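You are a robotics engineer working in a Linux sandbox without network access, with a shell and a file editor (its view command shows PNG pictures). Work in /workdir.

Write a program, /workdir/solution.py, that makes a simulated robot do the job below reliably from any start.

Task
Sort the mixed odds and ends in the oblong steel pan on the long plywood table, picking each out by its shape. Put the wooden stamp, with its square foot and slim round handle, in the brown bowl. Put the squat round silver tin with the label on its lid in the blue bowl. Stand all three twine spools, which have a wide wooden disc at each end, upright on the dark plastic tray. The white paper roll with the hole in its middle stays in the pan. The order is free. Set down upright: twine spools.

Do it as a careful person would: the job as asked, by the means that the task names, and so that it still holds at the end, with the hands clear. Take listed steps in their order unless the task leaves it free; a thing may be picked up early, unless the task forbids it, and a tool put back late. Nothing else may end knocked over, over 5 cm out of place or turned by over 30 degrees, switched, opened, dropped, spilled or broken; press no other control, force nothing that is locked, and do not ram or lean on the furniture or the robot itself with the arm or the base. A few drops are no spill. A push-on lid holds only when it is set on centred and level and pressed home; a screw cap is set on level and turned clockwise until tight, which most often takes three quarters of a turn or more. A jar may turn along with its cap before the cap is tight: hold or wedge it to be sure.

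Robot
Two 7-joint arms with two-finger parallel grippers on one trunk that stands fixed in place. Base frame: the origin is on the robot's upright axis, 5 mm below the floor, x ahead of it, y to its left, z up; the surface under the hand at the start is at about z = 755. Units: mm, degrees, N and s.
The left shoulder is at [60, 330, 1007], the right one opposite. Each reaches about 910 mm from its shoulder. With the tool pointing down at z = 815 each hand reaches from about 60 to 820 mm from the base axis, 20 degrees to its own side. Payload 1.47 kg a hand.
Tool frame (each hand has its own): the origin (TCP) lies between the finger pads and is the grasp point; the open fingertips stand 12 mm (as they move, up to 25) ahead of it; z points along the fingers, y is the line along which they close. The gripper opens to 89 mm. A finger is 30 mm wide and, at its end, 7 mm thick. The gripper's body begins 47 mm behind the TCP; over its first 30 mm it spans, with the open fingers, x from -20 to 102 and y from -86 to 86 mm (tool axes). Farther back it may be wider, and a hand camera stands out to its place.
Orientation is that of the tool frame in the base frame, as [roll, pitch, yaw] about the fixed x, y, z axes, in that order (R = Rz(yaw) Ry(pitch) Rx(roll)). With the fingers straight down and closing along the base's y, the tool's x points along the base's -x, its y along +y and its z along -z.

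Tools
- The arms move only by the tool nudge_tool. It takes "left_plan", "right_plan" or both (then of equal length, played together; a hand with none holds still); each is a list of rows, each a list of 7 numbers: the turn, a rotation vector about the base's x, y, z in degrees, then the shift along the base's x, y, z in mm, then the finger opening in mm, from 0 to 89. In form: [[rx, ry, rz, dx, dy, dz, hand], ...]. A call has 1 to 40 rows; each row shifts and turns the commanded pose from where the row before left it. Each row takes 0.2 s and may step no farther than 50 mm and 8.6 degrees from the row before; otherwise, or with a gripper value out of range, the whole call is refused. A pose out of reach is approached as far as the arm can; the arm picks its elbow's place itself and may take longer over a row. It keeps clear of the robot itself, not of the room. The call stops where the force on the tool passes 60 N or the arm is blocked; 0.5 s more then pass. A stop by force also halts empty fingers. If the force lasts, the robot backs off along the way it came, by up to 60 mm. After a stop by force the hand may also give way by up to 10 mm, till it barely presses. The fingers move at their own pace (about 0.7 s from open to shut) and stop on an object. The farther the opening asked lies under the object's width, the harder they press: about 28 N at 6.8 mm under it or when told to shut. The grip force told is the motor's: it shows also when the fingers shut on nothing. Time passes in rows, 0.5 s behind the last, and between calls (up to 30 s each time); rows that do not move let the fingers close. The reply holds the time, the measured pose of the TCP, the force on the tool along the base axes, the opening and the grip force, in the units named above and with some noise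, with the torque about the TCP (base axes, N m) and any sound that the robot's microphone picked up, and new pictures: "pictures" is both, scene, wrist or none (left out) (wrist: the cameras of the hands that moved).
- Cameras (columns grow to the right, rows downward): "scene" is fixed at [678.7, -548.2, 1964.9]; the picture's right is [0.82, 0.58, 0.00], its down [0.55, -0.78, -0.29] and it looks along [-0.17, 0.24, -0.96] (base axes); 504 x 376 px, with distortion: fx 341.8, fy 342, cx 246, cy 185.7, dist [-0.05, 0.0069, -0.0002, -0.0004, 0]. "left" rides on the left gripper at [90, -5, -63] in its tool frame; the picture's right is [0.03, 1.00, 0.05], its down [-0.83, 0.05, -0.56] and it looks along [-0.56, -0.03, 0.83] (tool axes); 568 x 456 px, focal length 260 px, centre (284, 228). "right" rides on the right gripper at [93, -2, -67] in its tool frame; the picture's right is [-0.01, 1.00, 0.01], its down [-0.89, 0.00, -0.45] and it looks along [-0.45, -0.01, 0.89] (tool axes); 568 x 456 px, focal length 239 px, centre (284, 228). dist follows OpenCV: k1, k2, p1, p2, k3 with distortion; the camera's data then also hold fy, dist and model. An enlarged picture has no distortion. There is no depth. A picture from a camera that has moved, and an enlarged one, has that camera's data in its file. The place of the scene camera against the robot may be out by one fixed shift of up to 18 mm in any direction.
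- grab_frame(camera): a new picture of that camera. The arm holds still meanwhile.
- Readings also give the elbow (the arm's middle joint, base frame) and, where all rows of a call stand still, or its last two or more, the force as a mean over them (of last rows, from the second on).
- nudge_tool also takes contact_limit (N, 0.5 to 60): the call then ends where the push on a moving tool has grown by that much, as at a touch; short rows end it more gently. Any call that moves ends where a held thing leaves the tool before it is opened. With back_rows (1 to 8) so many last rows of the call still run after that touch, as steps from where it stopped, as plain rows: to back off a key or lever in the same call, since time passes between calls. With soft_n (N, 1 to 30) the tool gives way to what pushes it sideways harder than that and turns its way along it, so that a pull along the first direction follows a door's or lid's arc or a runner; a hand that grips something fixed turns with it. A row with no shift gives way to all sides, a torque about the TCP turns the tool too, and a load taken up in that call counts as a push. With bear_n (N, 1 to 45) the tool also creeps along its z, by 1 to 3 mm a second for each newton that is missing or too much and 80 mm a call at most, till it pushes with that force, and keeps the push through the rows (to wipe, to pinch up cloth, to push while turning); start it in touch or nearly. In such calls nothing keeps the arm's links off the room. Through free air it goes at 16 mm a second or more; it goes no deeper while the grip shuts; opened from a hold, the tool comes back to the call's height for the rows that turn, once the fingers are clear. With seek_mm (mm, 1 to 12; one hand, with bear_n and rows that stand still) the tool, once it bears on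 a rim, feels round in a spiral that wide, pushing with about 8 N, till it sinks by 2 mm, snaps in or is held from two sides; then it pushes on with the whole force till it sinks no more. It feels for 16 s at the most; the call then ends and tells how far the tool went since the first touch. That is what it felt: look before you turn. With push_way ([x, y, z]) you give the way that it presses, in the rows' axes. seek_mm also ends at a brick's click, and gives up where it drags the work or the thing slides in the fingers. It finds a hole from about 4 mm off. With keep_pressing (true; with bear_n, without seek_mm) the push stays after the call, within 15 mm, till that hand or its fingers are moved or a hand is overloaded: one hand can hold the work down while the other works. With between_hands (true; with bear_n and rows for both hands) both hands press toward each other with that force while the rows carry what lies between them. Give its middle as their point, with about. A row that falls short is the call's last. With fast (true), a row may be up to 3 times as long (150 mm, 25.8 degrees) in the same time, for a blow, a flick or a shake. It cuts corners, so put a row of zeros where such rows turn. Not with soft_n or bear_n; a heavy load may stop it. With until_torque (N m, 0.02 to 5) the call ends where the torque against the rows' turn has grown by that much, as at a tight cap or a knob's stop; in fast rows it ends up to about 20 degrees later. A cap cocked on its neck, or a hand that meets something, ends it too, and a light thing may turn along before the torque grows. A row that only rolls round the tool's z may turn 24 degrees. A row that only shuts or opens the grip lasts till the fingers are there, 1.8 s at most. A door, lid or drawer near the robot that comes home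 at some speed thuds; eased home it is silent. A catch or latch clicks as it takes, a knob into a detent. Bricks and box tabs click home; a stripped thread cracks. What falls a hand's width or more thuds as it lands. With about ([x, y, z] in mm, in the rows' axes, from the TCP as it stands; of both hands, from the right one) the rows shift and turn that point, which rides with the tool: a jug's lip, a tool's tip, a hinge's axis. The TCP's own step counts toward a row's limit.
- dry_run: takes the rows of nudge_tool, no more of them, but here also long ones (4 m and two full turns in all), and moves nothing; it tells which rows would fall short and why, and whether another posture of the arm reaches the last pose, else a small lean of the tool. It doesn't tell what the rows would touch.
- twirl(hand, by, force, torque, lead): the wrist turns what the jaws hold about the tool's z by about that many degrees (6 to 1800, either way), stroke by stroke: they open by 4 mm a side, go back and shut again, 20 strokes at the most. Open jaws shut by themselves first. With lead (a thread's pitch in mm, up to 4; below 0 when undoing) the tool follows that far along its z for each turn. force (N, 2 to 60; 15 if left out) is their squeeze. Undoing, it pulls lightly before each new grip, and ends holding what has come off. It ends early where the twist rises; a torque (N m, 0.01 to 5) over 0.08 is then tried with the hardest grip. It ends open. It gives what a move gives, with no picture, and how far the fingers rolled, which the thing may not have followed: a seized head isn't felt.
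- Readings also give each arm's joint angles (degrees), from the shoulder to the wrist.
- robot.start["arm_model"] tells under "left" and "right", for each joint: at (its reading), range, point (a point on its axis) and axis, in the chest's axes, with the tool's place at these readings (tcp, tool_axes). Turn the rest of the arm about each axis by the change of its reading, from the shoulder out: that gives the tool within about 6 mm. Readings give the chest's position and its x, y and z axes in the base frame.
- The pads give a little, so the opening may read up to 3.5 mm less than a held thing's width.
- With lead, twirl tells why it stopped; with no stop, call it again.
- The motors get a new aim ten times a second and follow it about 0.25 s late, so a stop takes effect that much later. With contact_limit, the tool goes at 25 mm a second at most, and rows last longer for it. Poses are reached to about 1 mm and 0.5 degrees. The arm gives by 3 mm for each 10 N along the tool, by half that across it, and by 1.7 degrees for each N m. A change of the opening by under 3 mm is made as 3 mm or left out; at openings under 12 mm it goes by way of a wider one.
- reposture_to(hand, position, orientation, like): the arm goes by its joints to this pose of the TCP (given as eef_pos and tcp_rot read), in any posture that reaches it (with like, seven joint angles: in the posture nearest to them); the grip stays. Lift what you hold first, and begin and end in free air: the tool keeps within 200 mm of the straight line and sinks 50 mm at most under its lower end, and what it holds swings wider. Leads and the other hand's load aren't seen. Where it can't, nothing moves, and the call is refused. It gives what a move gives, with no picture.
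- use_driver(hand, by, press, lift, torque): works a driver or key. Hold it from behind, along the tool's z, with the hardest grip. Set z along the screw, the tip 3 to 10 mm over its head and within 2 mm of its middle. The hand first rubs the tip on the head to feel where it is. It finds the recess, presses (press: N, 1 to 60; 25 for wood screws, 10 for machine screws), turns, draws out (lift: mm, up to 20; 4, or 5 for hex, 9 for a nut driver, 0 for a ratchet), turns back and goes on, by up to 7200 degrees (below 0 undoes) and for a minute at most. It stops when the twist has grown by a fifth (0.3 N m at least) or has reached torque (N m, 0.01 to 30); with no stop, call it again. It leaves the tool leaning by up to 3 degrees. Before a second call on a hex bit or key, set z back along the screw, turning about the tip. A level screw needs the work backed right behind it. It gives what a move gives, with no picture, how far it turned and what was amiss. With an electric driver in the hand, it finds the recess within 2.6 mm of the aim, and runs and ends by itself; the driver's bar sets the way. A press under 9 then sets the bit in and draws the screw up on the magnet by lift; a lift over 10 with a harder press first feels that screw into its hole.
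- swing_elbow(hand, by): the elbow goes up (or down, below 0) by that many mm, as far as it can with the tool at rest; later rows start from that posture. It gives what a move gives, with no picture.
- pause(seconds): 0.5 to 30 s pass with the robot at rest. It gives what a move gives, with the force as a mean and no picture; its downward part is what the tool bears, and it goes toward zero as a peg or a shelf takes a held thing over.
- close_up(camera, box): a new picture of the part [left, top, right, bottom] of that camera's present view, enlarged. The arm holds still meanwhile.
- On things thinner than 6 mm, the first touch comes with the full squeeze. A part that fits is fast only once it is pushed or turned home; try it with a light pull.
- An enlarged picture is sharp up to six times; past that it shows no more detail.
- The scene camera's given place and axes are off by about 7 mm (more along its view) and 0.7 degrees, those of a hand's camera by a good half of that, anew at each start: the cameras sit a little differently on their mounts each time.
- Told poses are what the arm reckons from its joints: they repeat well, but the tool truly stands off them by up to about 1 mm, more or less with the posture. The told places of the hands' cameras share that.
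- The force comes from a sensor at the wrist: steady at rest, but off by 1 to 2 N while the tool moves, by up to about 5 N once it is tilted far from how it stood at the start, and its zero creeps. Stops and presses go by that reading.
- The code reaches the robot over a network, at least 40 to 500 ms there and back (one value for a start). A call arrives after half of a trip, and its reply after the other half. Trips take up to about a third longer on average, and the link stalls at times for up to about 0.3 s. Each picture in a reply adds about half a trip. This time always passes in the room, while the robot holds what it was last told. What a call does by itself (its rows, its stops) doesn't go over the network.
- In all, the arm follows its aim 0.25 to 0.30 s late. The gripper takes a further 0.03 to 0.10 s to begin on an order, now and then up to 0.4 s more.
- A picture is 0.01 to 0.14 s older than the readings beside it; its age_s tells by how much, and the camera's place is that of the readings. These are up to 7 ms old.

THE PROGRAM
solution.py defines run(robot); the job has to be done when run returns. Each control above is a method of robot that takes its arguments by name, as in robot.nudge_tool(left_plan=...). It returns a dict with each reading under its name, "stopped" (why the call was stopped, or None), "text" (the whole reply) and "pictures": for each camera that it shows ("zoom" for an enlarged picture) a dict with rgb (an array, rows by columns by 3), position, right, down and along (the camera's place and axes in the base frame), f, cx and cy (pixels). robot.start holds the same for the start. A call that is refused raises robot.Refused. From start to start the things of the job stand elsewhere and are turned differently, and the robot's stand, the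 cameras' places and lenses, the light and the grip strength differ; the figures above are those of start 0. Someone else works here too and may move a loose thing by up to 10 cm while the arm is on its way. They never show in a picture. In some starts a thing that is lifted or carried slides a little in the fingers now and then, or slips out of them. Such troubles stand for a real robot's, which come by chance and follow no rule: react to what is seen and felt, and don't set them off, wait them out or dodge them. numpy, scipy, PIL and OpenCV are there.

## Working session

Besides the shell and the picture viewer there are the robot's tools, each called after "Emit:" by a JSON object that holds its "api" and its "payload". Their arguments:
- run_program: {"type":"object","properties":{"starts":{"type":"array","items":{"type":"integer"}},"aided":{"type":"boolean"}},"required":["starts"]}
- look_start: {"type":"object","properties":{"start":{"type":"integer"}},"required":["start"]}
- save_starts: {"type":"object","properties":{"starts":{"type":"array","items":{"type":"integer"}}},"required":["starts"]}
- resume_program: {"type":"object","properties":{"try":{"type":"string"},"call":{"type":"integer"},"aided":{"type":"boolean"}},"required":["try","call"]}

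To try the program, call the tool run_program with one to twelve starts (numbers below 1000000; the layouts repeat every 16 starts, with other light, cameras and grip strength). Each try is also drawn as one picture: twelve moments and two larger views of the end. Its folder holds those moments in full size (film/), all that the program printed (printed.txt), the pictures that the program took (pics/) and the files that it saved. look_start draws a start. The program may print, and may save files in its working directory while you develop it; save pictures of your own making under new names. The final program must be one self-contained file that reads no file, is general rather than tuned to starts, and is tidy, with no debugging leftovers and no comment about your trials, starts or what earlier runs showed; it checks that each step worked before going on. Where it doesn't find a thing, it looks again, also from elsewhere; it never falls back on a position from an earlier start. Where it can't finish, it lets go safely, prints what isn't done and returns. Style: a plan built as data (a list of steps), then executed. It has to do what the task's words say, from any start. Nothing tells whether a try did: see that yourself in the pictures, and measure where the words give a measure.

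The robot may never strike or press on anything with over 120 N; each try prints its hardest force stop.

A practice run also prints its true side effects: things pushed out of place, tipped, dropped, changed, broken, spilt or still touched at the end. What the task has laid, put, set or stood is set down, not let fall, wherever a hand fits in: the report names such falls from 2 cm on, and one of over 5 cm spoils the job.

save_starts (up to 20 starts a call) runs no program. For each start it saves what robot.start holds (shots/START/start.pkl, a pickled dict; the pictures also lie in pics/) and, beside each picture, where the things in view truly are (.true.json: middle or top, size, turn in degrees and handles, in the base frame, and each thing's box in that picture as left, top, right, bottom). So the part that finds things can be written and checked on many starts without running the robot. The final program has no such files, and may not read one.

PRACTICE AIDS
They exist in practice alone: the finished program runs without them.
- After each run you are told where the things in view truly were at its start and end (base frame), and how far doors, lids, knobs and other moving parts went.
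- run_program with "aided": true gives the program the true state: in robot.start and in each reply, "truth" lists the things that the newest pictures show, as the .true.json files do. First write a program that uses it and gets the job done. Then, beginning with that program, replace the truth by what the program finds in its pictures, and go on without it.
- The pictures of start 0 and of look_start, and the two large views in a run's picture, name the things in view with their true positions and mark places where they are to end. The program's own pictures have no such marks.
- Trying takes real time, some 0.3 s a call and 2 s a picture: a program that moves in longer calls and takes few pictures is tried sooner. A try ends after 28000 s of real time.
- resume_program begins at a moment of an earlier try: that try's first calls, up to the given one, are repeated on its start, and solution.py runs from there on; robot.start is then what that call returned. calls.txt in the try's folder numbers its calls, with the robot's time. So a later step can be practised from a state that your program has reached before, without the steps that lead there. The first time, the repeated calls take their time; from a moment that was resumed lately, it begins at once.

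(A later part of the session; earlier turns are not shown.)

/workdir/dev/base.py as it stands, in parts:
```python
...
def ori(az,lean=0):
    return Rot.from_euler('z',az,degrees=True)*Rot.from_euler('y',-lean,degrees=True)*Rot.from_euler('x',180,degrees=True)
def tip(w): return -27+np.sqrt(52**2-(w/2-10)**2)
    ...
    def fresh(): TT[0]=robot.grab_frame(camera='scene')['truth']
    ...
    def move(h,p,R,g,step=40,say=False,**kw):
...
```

View /workdir/dev/t.png

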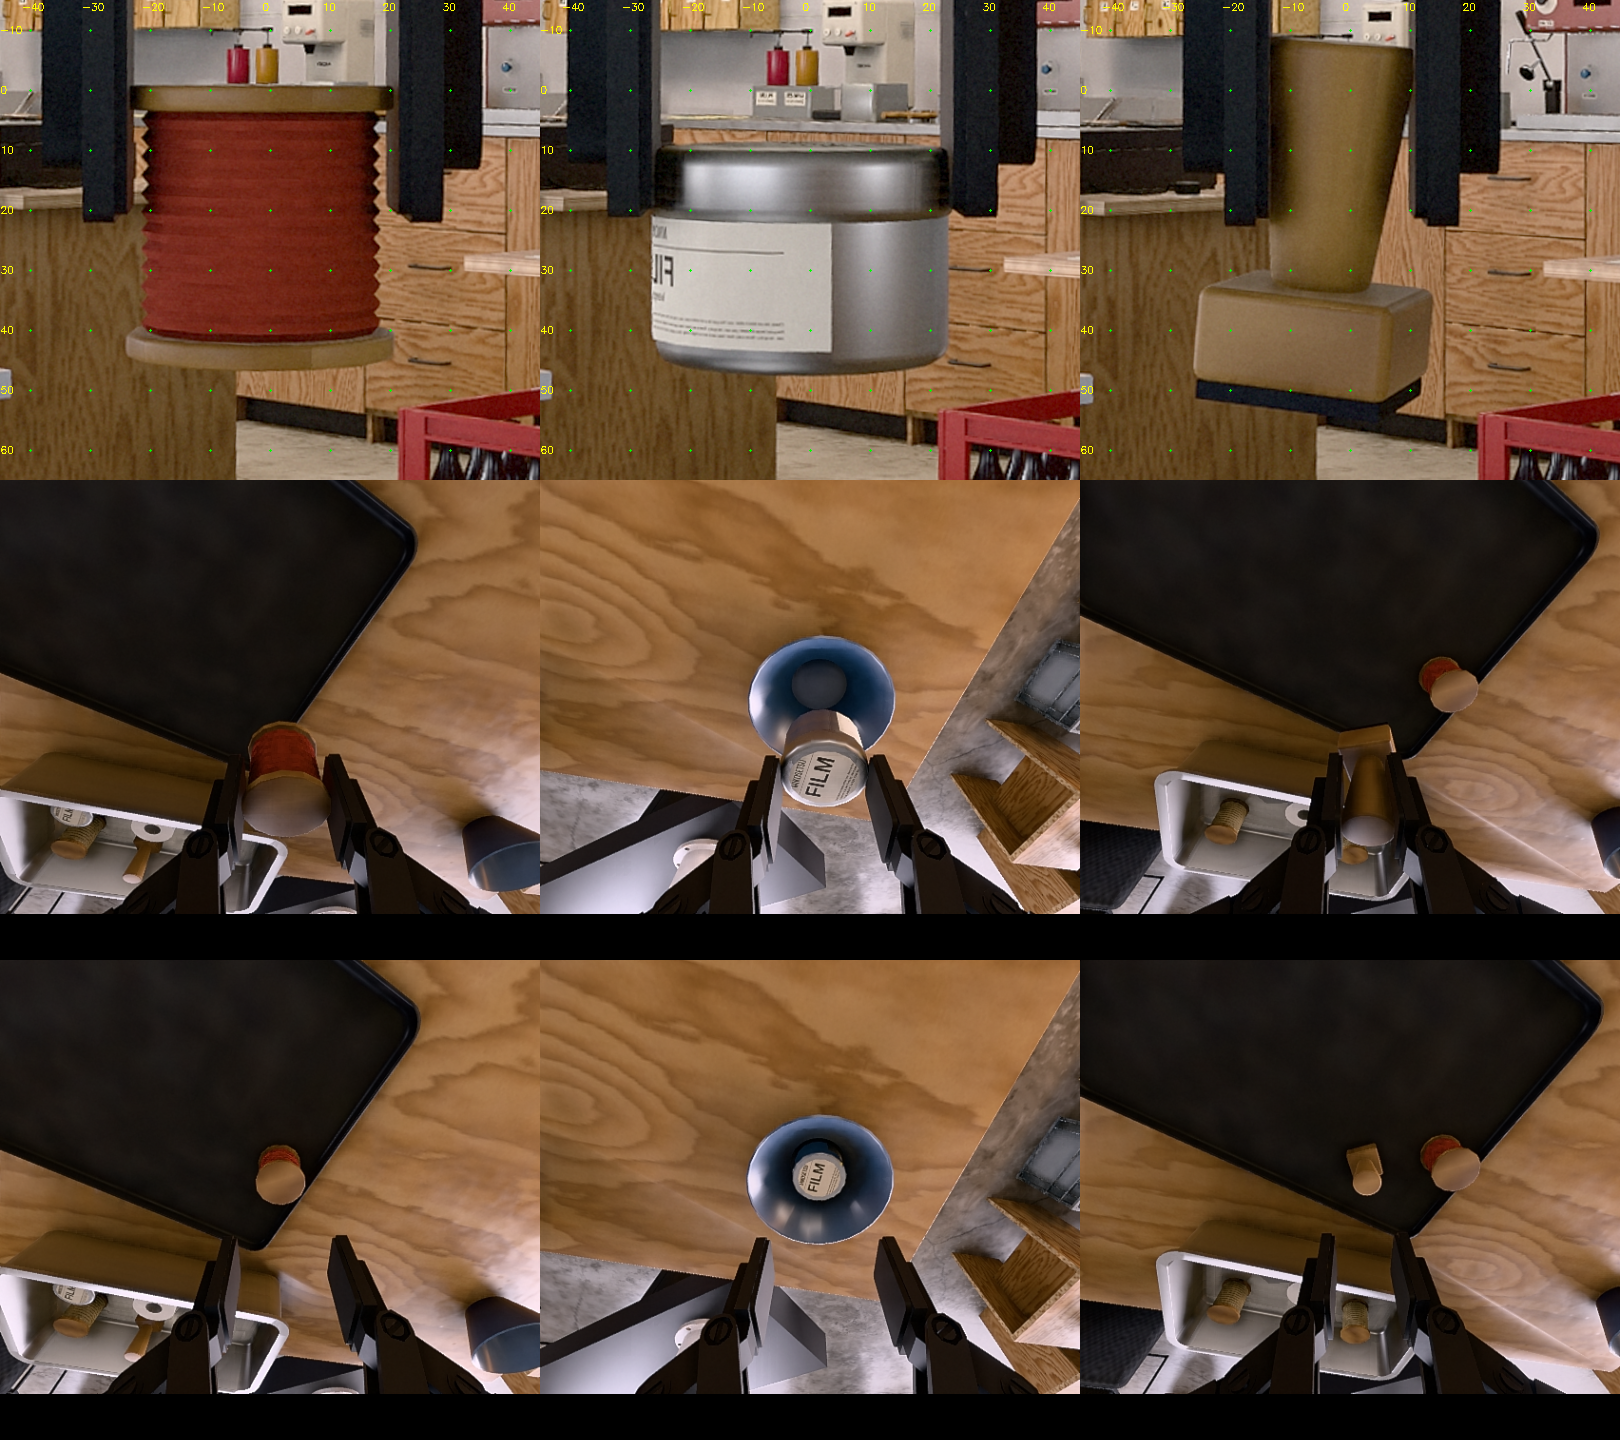

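```bash
cd /workdir; cp dev/base.py solution.py; cat >> solution.py <<'E'
    for az in (-90,0): move('right',None,ori(az),89)
    for az in (-90,0): move('left',None,ori(az),89)
    move('left',[350,400,1100],ori(45,0),89)
    floor=759; T0=TT[0]
    for name,k,az,w,tipz,dest in (('twine spool',[511,-342],-47,44,22,[660,-520,759]),('film tin',[641,-218],-47,50,15,[690,-440,759]),('loyalty stamp',[525,-220],-47,25,36,[700,-370,759])):
        fresh()
        t=min(get(name),key=lambda t:np.hypot(*(np.array(t['centre'][:2])-k))); c=np.array([*t['centre'][:2],floor+tipz+tip(w)]); g=w+12
        def rep(tag):
            r=last[0]; q=np.array(r['right_eef_pos']); old=min([t for t in r['truth'] if t['name']==name] or [dict(centre=q)],key=lambda t:np.linalg.norm(t['centre']-q))
            TT[0]=robot.grab_frame(camera='right')['truth']
            t=min(get(name) or [dict(centre=q,tilt=None)],key=lambda t:np.linalg.norm(t['centre']-q))
            print(name[-5:],tag,r['time_s'],np.round(t['centre']-q,1),np.round(old['centre']-q)[2],t['tilt'],r['right_grip_width'],r['right_grip_force'],r['right_force'][2])
        move('right',c+[0,0,80],ori(az),g)
        move('right',c,ori(az),g,15,contact_limit=4); rep('down')
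        move('right',None,ori(az),0); rep('shut')
        move('right',c+[0,0,100],ori(az),0); rep('lift')
        for i in range(2): last[0]=robot.pause(seconds=5); rep('wait')
        d=np.array(dest)+[0,0,tipz+tip(w)]
        for i in range(2):
            move('right',d+[0,0,100],ori(-30),0); rep('go')
            move('right',c+[0,0,100],ori(az),0); rep('back')
        move('right',d+[0,0,100],ori(-30),0); rep('go')
        move('right',d+[0,0,25],ori(-30),0); rep('above')
        move('right',d+[0,0,-15],ori(-30),0,2,contact_limit=3); rep('set')
        move('right',None,ori(-30),w+10); rep('open')
        move('right',d+[0,0,100],ori(-30),w+10)
E
```

```text
(no output)
```

Emit:
{"api": "run_program", "payload": {"starts": [0,16,32], "aided": true}}

```text
start 0: the program ran to its end; ended at 135 s after 92 calls; force stops 0; side effects: none; picture: runs/006_start0/film.png
truly, at the start (base frame, mm): loyalty stamp middle [525.0, -220.0, 788.0], turned 152.0 degrees; curry bowl middle [836.0, 83.0, 783.0], turned -166.0 degrees; film tin middle [641.0, -218.0, 777.0], turned -62.0 degrees; rice bowl middle [271.0, -674.0, 783.0], turned -106.0 degrees; twine spool middle [600.0, -171.0, 781.0], turned 78.0 degrees; black serving tray middle [801.0, -459.0, 763.0], turned -59.0 degrees; twine spool middle [511.0, -342.0, 781.0], turned -28.0 degrees; twine spool middle [467.0, -305.0, 781.0], turned 7.0 degrees; label roll middle [573.0, -293.0, 779.0], turned -47.0 degrees; steel pan middle [549.0, -267.0, 789.0], turned -47.0 degrees
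truly, at the end (base frame, mm): loyalty stamp middle [762.0, -390.0, 774.0], turned -14.0 degrees; curry bowl middle [836.0, 83.0, 783.0], turned -166.0 degrees; film tin middle [692.0, -440.0, 776.0], turned -45.0 degrees; rice bowl middle [271.0, -674.0, 783.0], turned -106.0 degrees; twine spool middle [600.0, -171.0, 781.0], turned 78.0 degrees; black serving tray middle [801.0, -459.0, 763.0], turned -59.0 degrees; twine spool middle [660.0, -519.0, 781.0], turned -6.0 degrees; twine spool middle [467.0, -305.0, 781.0], turned 7.0 degrees; label roll middle [573.0, -293.0, 779.0], turned -47.0 degrees; steel pan middle [549.0, -267.0, 789.0], turned -47.0 degrees
s the tool got"}
spool set 51.9 [ -0.1   0.8 -23.6] -24.0 0 43.7 27.0 0.6
spool open 53.4 [ -0.1   0.8 -23.6] -24.0 0 54.4 0.0 0.3
m tin down 62.4 [  0.1  -0.9 -19.9] -20.0 0 62.4 0.0 0.4
m tin shut 63.8 [  1.6  -0.5 -20.2] -20.0 0 48.3 27.6 0.1
m tin lift 65.2 [  1.    0.3 -19.8] -21.0 0 48.3 27.9 -0.3
m tin wait 70.9 [  0.9  -0.8 -20.7] -21.0 0 48.3 28.2 -0.2
m tin wait 76.6 [  0.9  -0.8 -20.8] -21.0 0 48.3 27.8 -0.2
m tin go 78.5 [  2.   -0.7 -20. ] -20.0 1 48.3 27.3 -0.3
m tin back 81.3 [  0.4  -0.6 -20.7] -21.0 0 48.3 27.8 -0.1
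m tin go 83.2 [  0.8  -1.1 -20.2] -20.0 0 48.3 27.8 -0.1
m tin back 85.2 [  1.5   0.2 -20.2] -20.0 0 48.3 28.0 -0.1
m tin go 87.9 [  1.1  -0.4 -20.4] -20.0 0 48.3 27.8 0.2
m tin above 89.1 [  1.4   0.1 -20.5] -20.0 0 48.3 28.5 0.7
False right [ 690.  -440.   781.8] 0 -> 92.9 [690.8, -439.7, 796.9] 48.3 27.8 [-0.1, -0.1, 0.8] stopped in row 15 (right hand): the force on the tool changed by as much as was asked; the commanded pose now lies on the row's line, as far along as the tool got {'stopped in row 15 (right hand)': "the force on the tool changed by as much as was asked; the commanded pose now lies on the row's line, as far along as the tool got"}
m tin set 92.9 [  1.2  -0.3 -19.9] -20.0 0 48.3 27.8 0.8
m tin open 95.1 [  2.2   2.  -20.9] -21.0 0 60.1 0.1 0.3
stamp down 102.6 [  0.2   0.6 -32.3] -32.0 0 37.2 0.0 0.3
stamp shut 104.0 [ -0.5   0.  -32.6] -33.0 1 24.8 28.2 0.3
stamp lift 105.5 [  0.1  -0.3 -32.8] -33.0 1 24.8 27.9 0.0
stamp wait 111.2 [  0.   -0.2 -32.5] -32.0 1 24.8 27.5 0.0
stamp wait 116.9 [  0.   -0.2 -32.5] -32.0 1 24.8 27.3 0.0
stamp go 118.9 [  0.    0.1 -32.8] -32.0 1 24.8 28.0 0.7
stamp back 121.0 [  0.    0.2 -32.7] -33.0 1 24.8 28.2 0.2
stamp go 123.7 [  0.5   0.3 -32.6] -32.0 1 24.8 27.3 0.2
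stamp back 125.7 [ -1.3  -0.4 -30.9] -32.0 4 24.8 28.0 0.0
stamp go 127.8 [ -1.3  -1.8 -31.5] -32.0 4 24.8 27.5 -0.3
stamp above 129.0 [ -1.4  -1.  -31.4] -31.0 4 24.8 27.4 -0.4
False right [ 700.  -370.   804.9] 0 -> 131.8 [701.0, -370.7, 831.7] 24.8 27.7 [0.0, 0.3, 0.3] stopped in row 10 (right hand): the force on the tool changed by as much as was asked; the commanded pose now lies on the row's line, as far along as the tool got {'stopped in row 10 (right hand)': "the force on the tool changed by as much as was asked; the commanded pose now lies on the row's line, as far along as the tool got"}
stamp set 131.8 [ -1.   -1.3 -30.7] -31.0 4 24.8 27.7 0.3
stamp open 133.2 [ -2.   -4.3 -32.7] -33.0 3 35.3 0.0 0.2

start 16: the program ran to its end; ended at 132 s after 92 calls; force stops 0; side effects: none; picture: runs/006_start16/film.png
truly, at the start (base frame, mm): loyalty stamp middle [525.0, -220.0, 788.0], turned 152.0 degrees; curry bowl middle [836.0, 83.0, 783.0], turned -166.0 degrees; film tin middle [641.0, -218.0, 777.0], turned -62.0 degrees; rice bowl middle [271.0, -674.0, 783.0], turned -106.0 degrees; twine spool middle [600.0, -171.0, 781.0], turned 78.0 degrees; black serving tray middle [801.0, -459.0, 763.0], turned -59.0 degrees; twine spool middle [511.0, -342.0, 781.0], turned -28.0 degrees; twine spool middle [467.0, -305.0, 781.0], turned 7.0 degrees; steel pan middle [549.0, -267.0, 789.0], turned -47.0 degrees; label roll middle [573.0, -293.0, 779.0], turned -47.0 degrees
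truly, at the end (base frame, mm): loyalty stamp middle [761.0, -393.0, 774.0], turned -38.0 degrees; curry bowl middle [836.0, 83.0, 783.0], turned -166.0 degrees; film tin middle [692.0, -441.0, 776.0], turned -45.0 degrees; rice bowl middle [271.0, -674.0, 783.0], turned -106.0 degrees; twine spool middle [600.0, -171.0, 781.0], turned 78.0 degrees; black serving tray middle [801.0, -459.0, 763.0], turned -59.0 degrees; twine spool middle [524.0, -368.0, 781.0], turned -33.0 degrees; twine spool middle [467.0, -305.0, 781.0], turned 7.0 degrees; label roll middle [573.0, -293.0, 779.0], turned -47.0 degrees; steel pan middle [549.0, -267.0, 789.0], turned -47.0 degrees
pool set 50.0 [-135.7  152.3   -8.6] -9.0 0 0.0 12.8 -0.3
spool open 51.4 [-135.8  152.4   -8.9] -9.0 0 54.1 0.0 -0.4
m tin down 61.1 [ -0.3  -1.5 -20.1] -20.0 0 62.1 0.1 -0.2
m tin shut 62.5 [  0.6  -1.5 -20.1] -20.0 0 48.5 20.3 0.0
m tin lift 64.0 [  0.9  -1.1 -20.5] -20.0 0 48.5 20.5 -1.4
m tin wait 69.7 [  0.7  -0.8 -20.7] -21.0 0 48.5 21.1 -1.5
m tin wait 75.3 [  0.7  -0.8 -20.7] -21.0 0 48.5 20.6 -1.4
m tin go 77.2 [  0.6  -0.2 -20.4] -20.0 0 48.5 21.1 -1.3
m tin back 79.5 [  1.3  -0.9 -20.4] -20.0 0 48.5 20.8 -1.6
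m tin go 81.5 [  0.7  -0.7 -20.1] -20.0 0 48.5 21.3 -1.7
m tin back 83.8 [  0.6  -0.9 -21.1] -21.0 0 48.5 20.9 -1.6
m tin go 86.0 [  1.9  -0.4 -20.4] -20.0 0 48.5 21.4 -1.1
m tin above 87.9 [  0.8  -0.4 -20. ] -21.0 0 48.5 20.3 -1.2
False right [ 690.  -440.   781.8] 0 -> 91.6 [691.0, -440.3, 797.0] 48.5 21.4 [0.8, 0.1, -0.3] stopped in row 15 (right hand): the force on the tool changed by as much as was asked; the commanded pose now lies on the row's line, as far along as the tool got {'stopped in row 15 (right hand)': "the force on the tool changed by as much as was asked; the commanded pose now lies on the row's line, as far along as the tool got"}
m tin set 91.6 [  1.   -0.7 -21. ] -21.0 0 48.5 21.4 -0.3
m tin open 93.0 [  1.8  -0.3 -21.1] -21.0 0 59.7 0.1 -0.1
stamp down 102.5 [  0.4  -0.5 -32.8] -33.0 0 36.7 0.0 -0.2
stamp shut 103.4 [  0.4  -0.5 -32.5] -32.0 0 24.8 20.8 0.0
stamp lift 104.7 [  0.9  -0.2 -31.6] -32.0 0 24.8 20.7 -0.5
stamp wait 110.4 [  0.6  -0.3 -31.6] -32.0 0 24.8 21.2 -0.6
stamp wait 116.1 [  0.6  -0.3 -31.6] -32.0 0 24.8 20.6 -0.6
stamp go 118.1 [  0.5  -1.2 -32. ] -32.0 0 24.8 21.1 -0.4
stamp back 120.0 [  1.   -0.6 -31.7] -32.0 0 24.8 21.1 -0.9
stamp go 121.9 [  0.8  -0.9 -31. ] -32.0 1 24.8 20.6 -0.8
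stamp back 123.9 [  1.3  -0.7 -32.1] -32.0 0 24.8 20.7 -0.6
stamp go 125.8 [  0.8  -0.6 -32.5] -32.0 0 24.8 20.3 -0.3
stamp above 127.1 [  0.3  -0.9 -32.3] -32.0 0 24.8 20.7 -0.9
False right [ 700.  -370.   804.9] 0 -> 129.4 [699.8, -370.1, 831.9] 24.8 21.0 [1.0, -0.2, 0.2] stopped in row 8 (right hand): the force on the tool changed by as much as was asked; the commanded pose now lies on the row's line, as far along as the tool got {'stopped in row 8 (right hand)': "the force on the tool changed by as much as was asked; the commanded pose now lies on the row's line, as far along as the tool got"}
stamp set 129.4 [  1.2  -0.9 -31.9] -32.0 0 24.8 21.0 0.2
stamp open 130.3 [  3.3  -4.9 -34.7] -34.0 12 34.3 0.1 -0.1

start 32: the program ran to its end; ended at 162 s after 92 calls; force stops 0; side effects: none; picture: runs/006_start32/film.png
truly, at the start (base frame, mm): loyalty stamp middle [525.0, -220.0, 788.0], turned 152.0 degrees; curry bowl middle [836.0, 83.0, 783.0], turned -166.0 degrees; film tin middle [641.0, -218.0, 777.0], turned -62.0 degrees; rice bowl middle [271.0, -674.0, 783.0], turned -106.0 degrees; twine spool middle [600.0, -171.0, 781.0], turned 78.0 degrees; black serving tray middle [801.0, -459.0, 763.0], turned -59.0 degrees; twine spool middle [511.0, -342.0, 781.0], turned -28.0 degrees; twine spool middle [467.0, -305.0, 781.0], turned 7.0 degrees; label roll middle [573.0, -293.0, 779.0], turned -47.0 degrees; steel pan middle [549.0, -267.0, 789.0], turned -47.0 degrees
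truly, at the end (base frame, mm): loyalty stamp middle [766.0, -392.0, 774.0], turned -15.0 degrees; curry bowl middle [836.0, 83.0, 783.0], turned -166.0 degrees; film tin middle [690.0, -440.0, 776.0], turned -45.0 degrees; rice bowl middle [271.0, -674.0, 783.0], turned -106.0 degrees; twine spool middle [600.0, -171.0, 781.0], turned 78.0 degrees; black serving tray middle [801.0, -459.0, 763.0], turned -59.0 degrees; twine spool middle [659.0, -521.0, 781.0], turned 2.0 degrees; twine spool middle [467.0, -305.0, 781.0], turned 7.0 degrees; label roll middle [573.0, -293.0, 779.0], turned -47.0 degrees; steel pan middle [549.0, -267.0, 789.0], turned -47.0 degrees
pool set 60.4 [ -0.1  -0.6 -23.8] -24.0 0 42.8 24.8 0.1
spool open 62.5 [ -0.2  -0.6 -23.8] -24.0 0 53.6 0.2 -0.3
m tin down 71.7 [  0.    0.6 -20.2] -20.0 0 61.6 0.0 0.4
m tin shut 73.8 [ -0.4  -0.4 -20.7] -21.0 0 48.2 28.2 1.8
m tin lift 75.9 [ -0.7   0.  -21.3] -21.0 0 48.2 27.9 -0.9
m tin wait 82.3 [  0.5  -0.2 -21. ] -21.0 0 48.2 27.8 -0.7
m tin wait 88.7 [  0.5  -0.2 -21. ] -21.0 0 48.2 28.0 -0.9
m tin go 91.5 [ -0.3   0.6 -20.3] -21.0 0 48.2 27.5 -1.1
m tin back 94.1 [ -0.8   1.1 -20.9] -21.0 0 48.2 27.8 -0.9
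m tin go 97.4 [  0.    0.2 -21.1] -21.0 1 48.2 28.1 -0.7
m tin back 100.0 [ -0.7   1.7 -21.3] -21.0 0 48.2 27.4 -1.0
m tin go 102.6 [ -0.1  -0.4 -21.4] -21.0 1 48.2 27.1 -0.9
m tin above 104.6 [ -0.6   0.5 -20.8] -21.0 0 48.2 27.5 -1.4
False right [ 690.  -440.   781.8] 0 -> 109.0 [690.0, -440.2, 797.4] 48.2 27.5 [0.7, 0.1, 0.2] stopped in row 15 (right hand): the force on the tool changed by as much as was asked; the commanded pose now lies on the row's line, as far along as the tool got {'stopped in row 15 (right hand)': "the force on the tool changed by as much as was asked; the commanded pose now lies on the row's line, as far along as the tool got"}
m tin set 109.0 [  0.    0.2 -21.4] -21.0 0 48.2 27.5 0.2
m tin open 111.9 [  0.4   1.2 -21.4] -21.0 0 59.8 0.1 0.1
stamp down 121.2 [ -0.6  -0.2 -31.2] -31.0 0 36.4 0.0 0.3
stamp shut 123.3 [ -0.8  -0.1 -31.6] -32.0 1 24.8 28.3 0.4
stamp lift 125.3 [ -2.   -1.2 -30.5] -30.0 4 24.8 28.1 -0.4
stamp wait 131.6 [ -2.5  -1.2 -30.6] -31.0 4 24.8 27.9 -0.5
stamp wait 138.0 [ -2.5  -1.2 -30.6] -31.0 4 24.8 27.6 -0.6
stamp go 140.6 [ -2.7  -2.  -28.7] -29.0 5 24.5 28.0 -0.2
stamp back 143.3 [ -2.   -1.1 -28.5] -28.0 5 24.5 27.5 -0.4
stamp go 145.9 [ -2.2  -1.9 -28.4] -28.0 4 24.5 27.8 0.2
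stamp back 148.5 [ -3.    0.4 -25. ] -25.0 5 24.5 28.0 -0.7
stamp go 151.2 [ -2.4  -1.7 -25. ] -25.0 5 24.5 28.0 -1.0
stamp above 153.2 [ -3.2  -1.3 -22.5] -22.0 5 24.5 28.0 -0.2
False right [ 700.  -370.   804.9] 0 -> 157.4 [700.9, -369.7, 824.2] 24.5 28.4 [-0.1, -0.3, -0.2] stopped in row 14 (right hand): the force on the tool changed by as much as was asked; the commanded pose now lies on the row's line, as far along as the tool got {'stopped in row 14 (right hand)': "the force on the tool changed by as much as was asked; the commanded pose now lies on the row's line, as far along as the tool got"}
stamp set 157.4 [ -2.9  -1.3 -23.2] -23.0 5 24.5 28.4 -0.2
stamp open 159.5 [ -3.9  -4.2 -24.2] -24.0 1 34.9 0.0 -0.2
```

```bash
cd /workdir; head -8 runs/006_start16/printed.txt | cut -c1-520; head -12 runs/006_start0/printed.txt | cut -c1-100;
```

```text
False right [ 511.  -342.   804.6] 56 -> 20.5 [510.5, -342.6, 824.8] 55.9 0.3 [-0.2, 0.2, 0.5] stopped in row 6 (right hand): the force on the tool changed by as much as was asked; the commanded pose now lies on the row's line, as far along as the tool got {'stopped in row 6 (right hand)': "the force on the tool changed by as much as was asked; the commanded pose now lies on the row's line, as far along as the tool got"}
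spool down 20.5 [  6.5 -29.4 -43.8] -44.0 0 55.9 0.3 0.5
spool shut 21.4 [ 12.6 -25.9 -46.3] -46.0 0 0.0 13.2 4.7
False right [ 511.  -342.   904.6] 0 -> 22.5 [509.1, -342.2, 899.6] 0.0 13.2 [-0.1, 0.0, -0.5] stopped in row 2 (right hand): the held thing left the tool; the commanded pose is now the measured one {'stopped in row 2 (right hand)': 'the held thing left the tool; the commanded pose is now the measured one'}
spool lift 22.5 [  14.9  -25.8 -118.6] -119.0 0 0.0 13.2 -0.5
spool wait 28.2 [  14.9  -25.8 -118.6] -119.0 0 0.0 12.2 -0.4
spool wait 33.8 [  14.9  -25.8 -118.6] -119.0 0 0.0 13.5 -0.5
spool go 35.8 [-136.   151.9 -123.5] -124.0 0 0.0 12.9 -0.4
spool down 21.1 [ -1.    0.1 -23.8] -24.0 0 56.1 0.0 0.2
spool shut 22.6 [ -0.1   1.2 -24.2] -24.0 0 44.1 28.0 0.2
spool lift 24.0 [  0.2   1.4 -23.6] -24.0 0 44.1 28.0 -0.6
spool wait 29.7 [ -0.3   1.4 -23.7] -24.0 0 44.1 27.4 -0.3
spool wait 35.4 [ -0.3   1.4 -23.7] -24.0 0 44.1 27.6 -0.3
spool go 37.4 [ -0.1   0.8 -25. ] -24.0 0 44.1 28.2 0.2
spool back 40.1 [ -0.1   1.1 -23.6] -24.0 0 44.1 27.7 -0.1
spool go 42.8 [  0.1   0.2 -23.7] -24.0 0 43.7 27.5 -0.2
spool back 44.8 [ -0.8   1.8 -23.9] -24.0 0 43.7 27.2 -0.4
spool go 46.9 [ -0.6   0.3 -23.5] -24.0 0 43.7 26.4 -0.5
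spool above 48.0 [ -0.1   1.3 -23.2] -23.0 0 43.7 26.7 0.4
False right [ 660.  -520.   789.6] 0 -> 51.9 [660.1, -519.8, 804.6] 43.7 27.0 [0.2, 0.0, 0.6] stoppe
```

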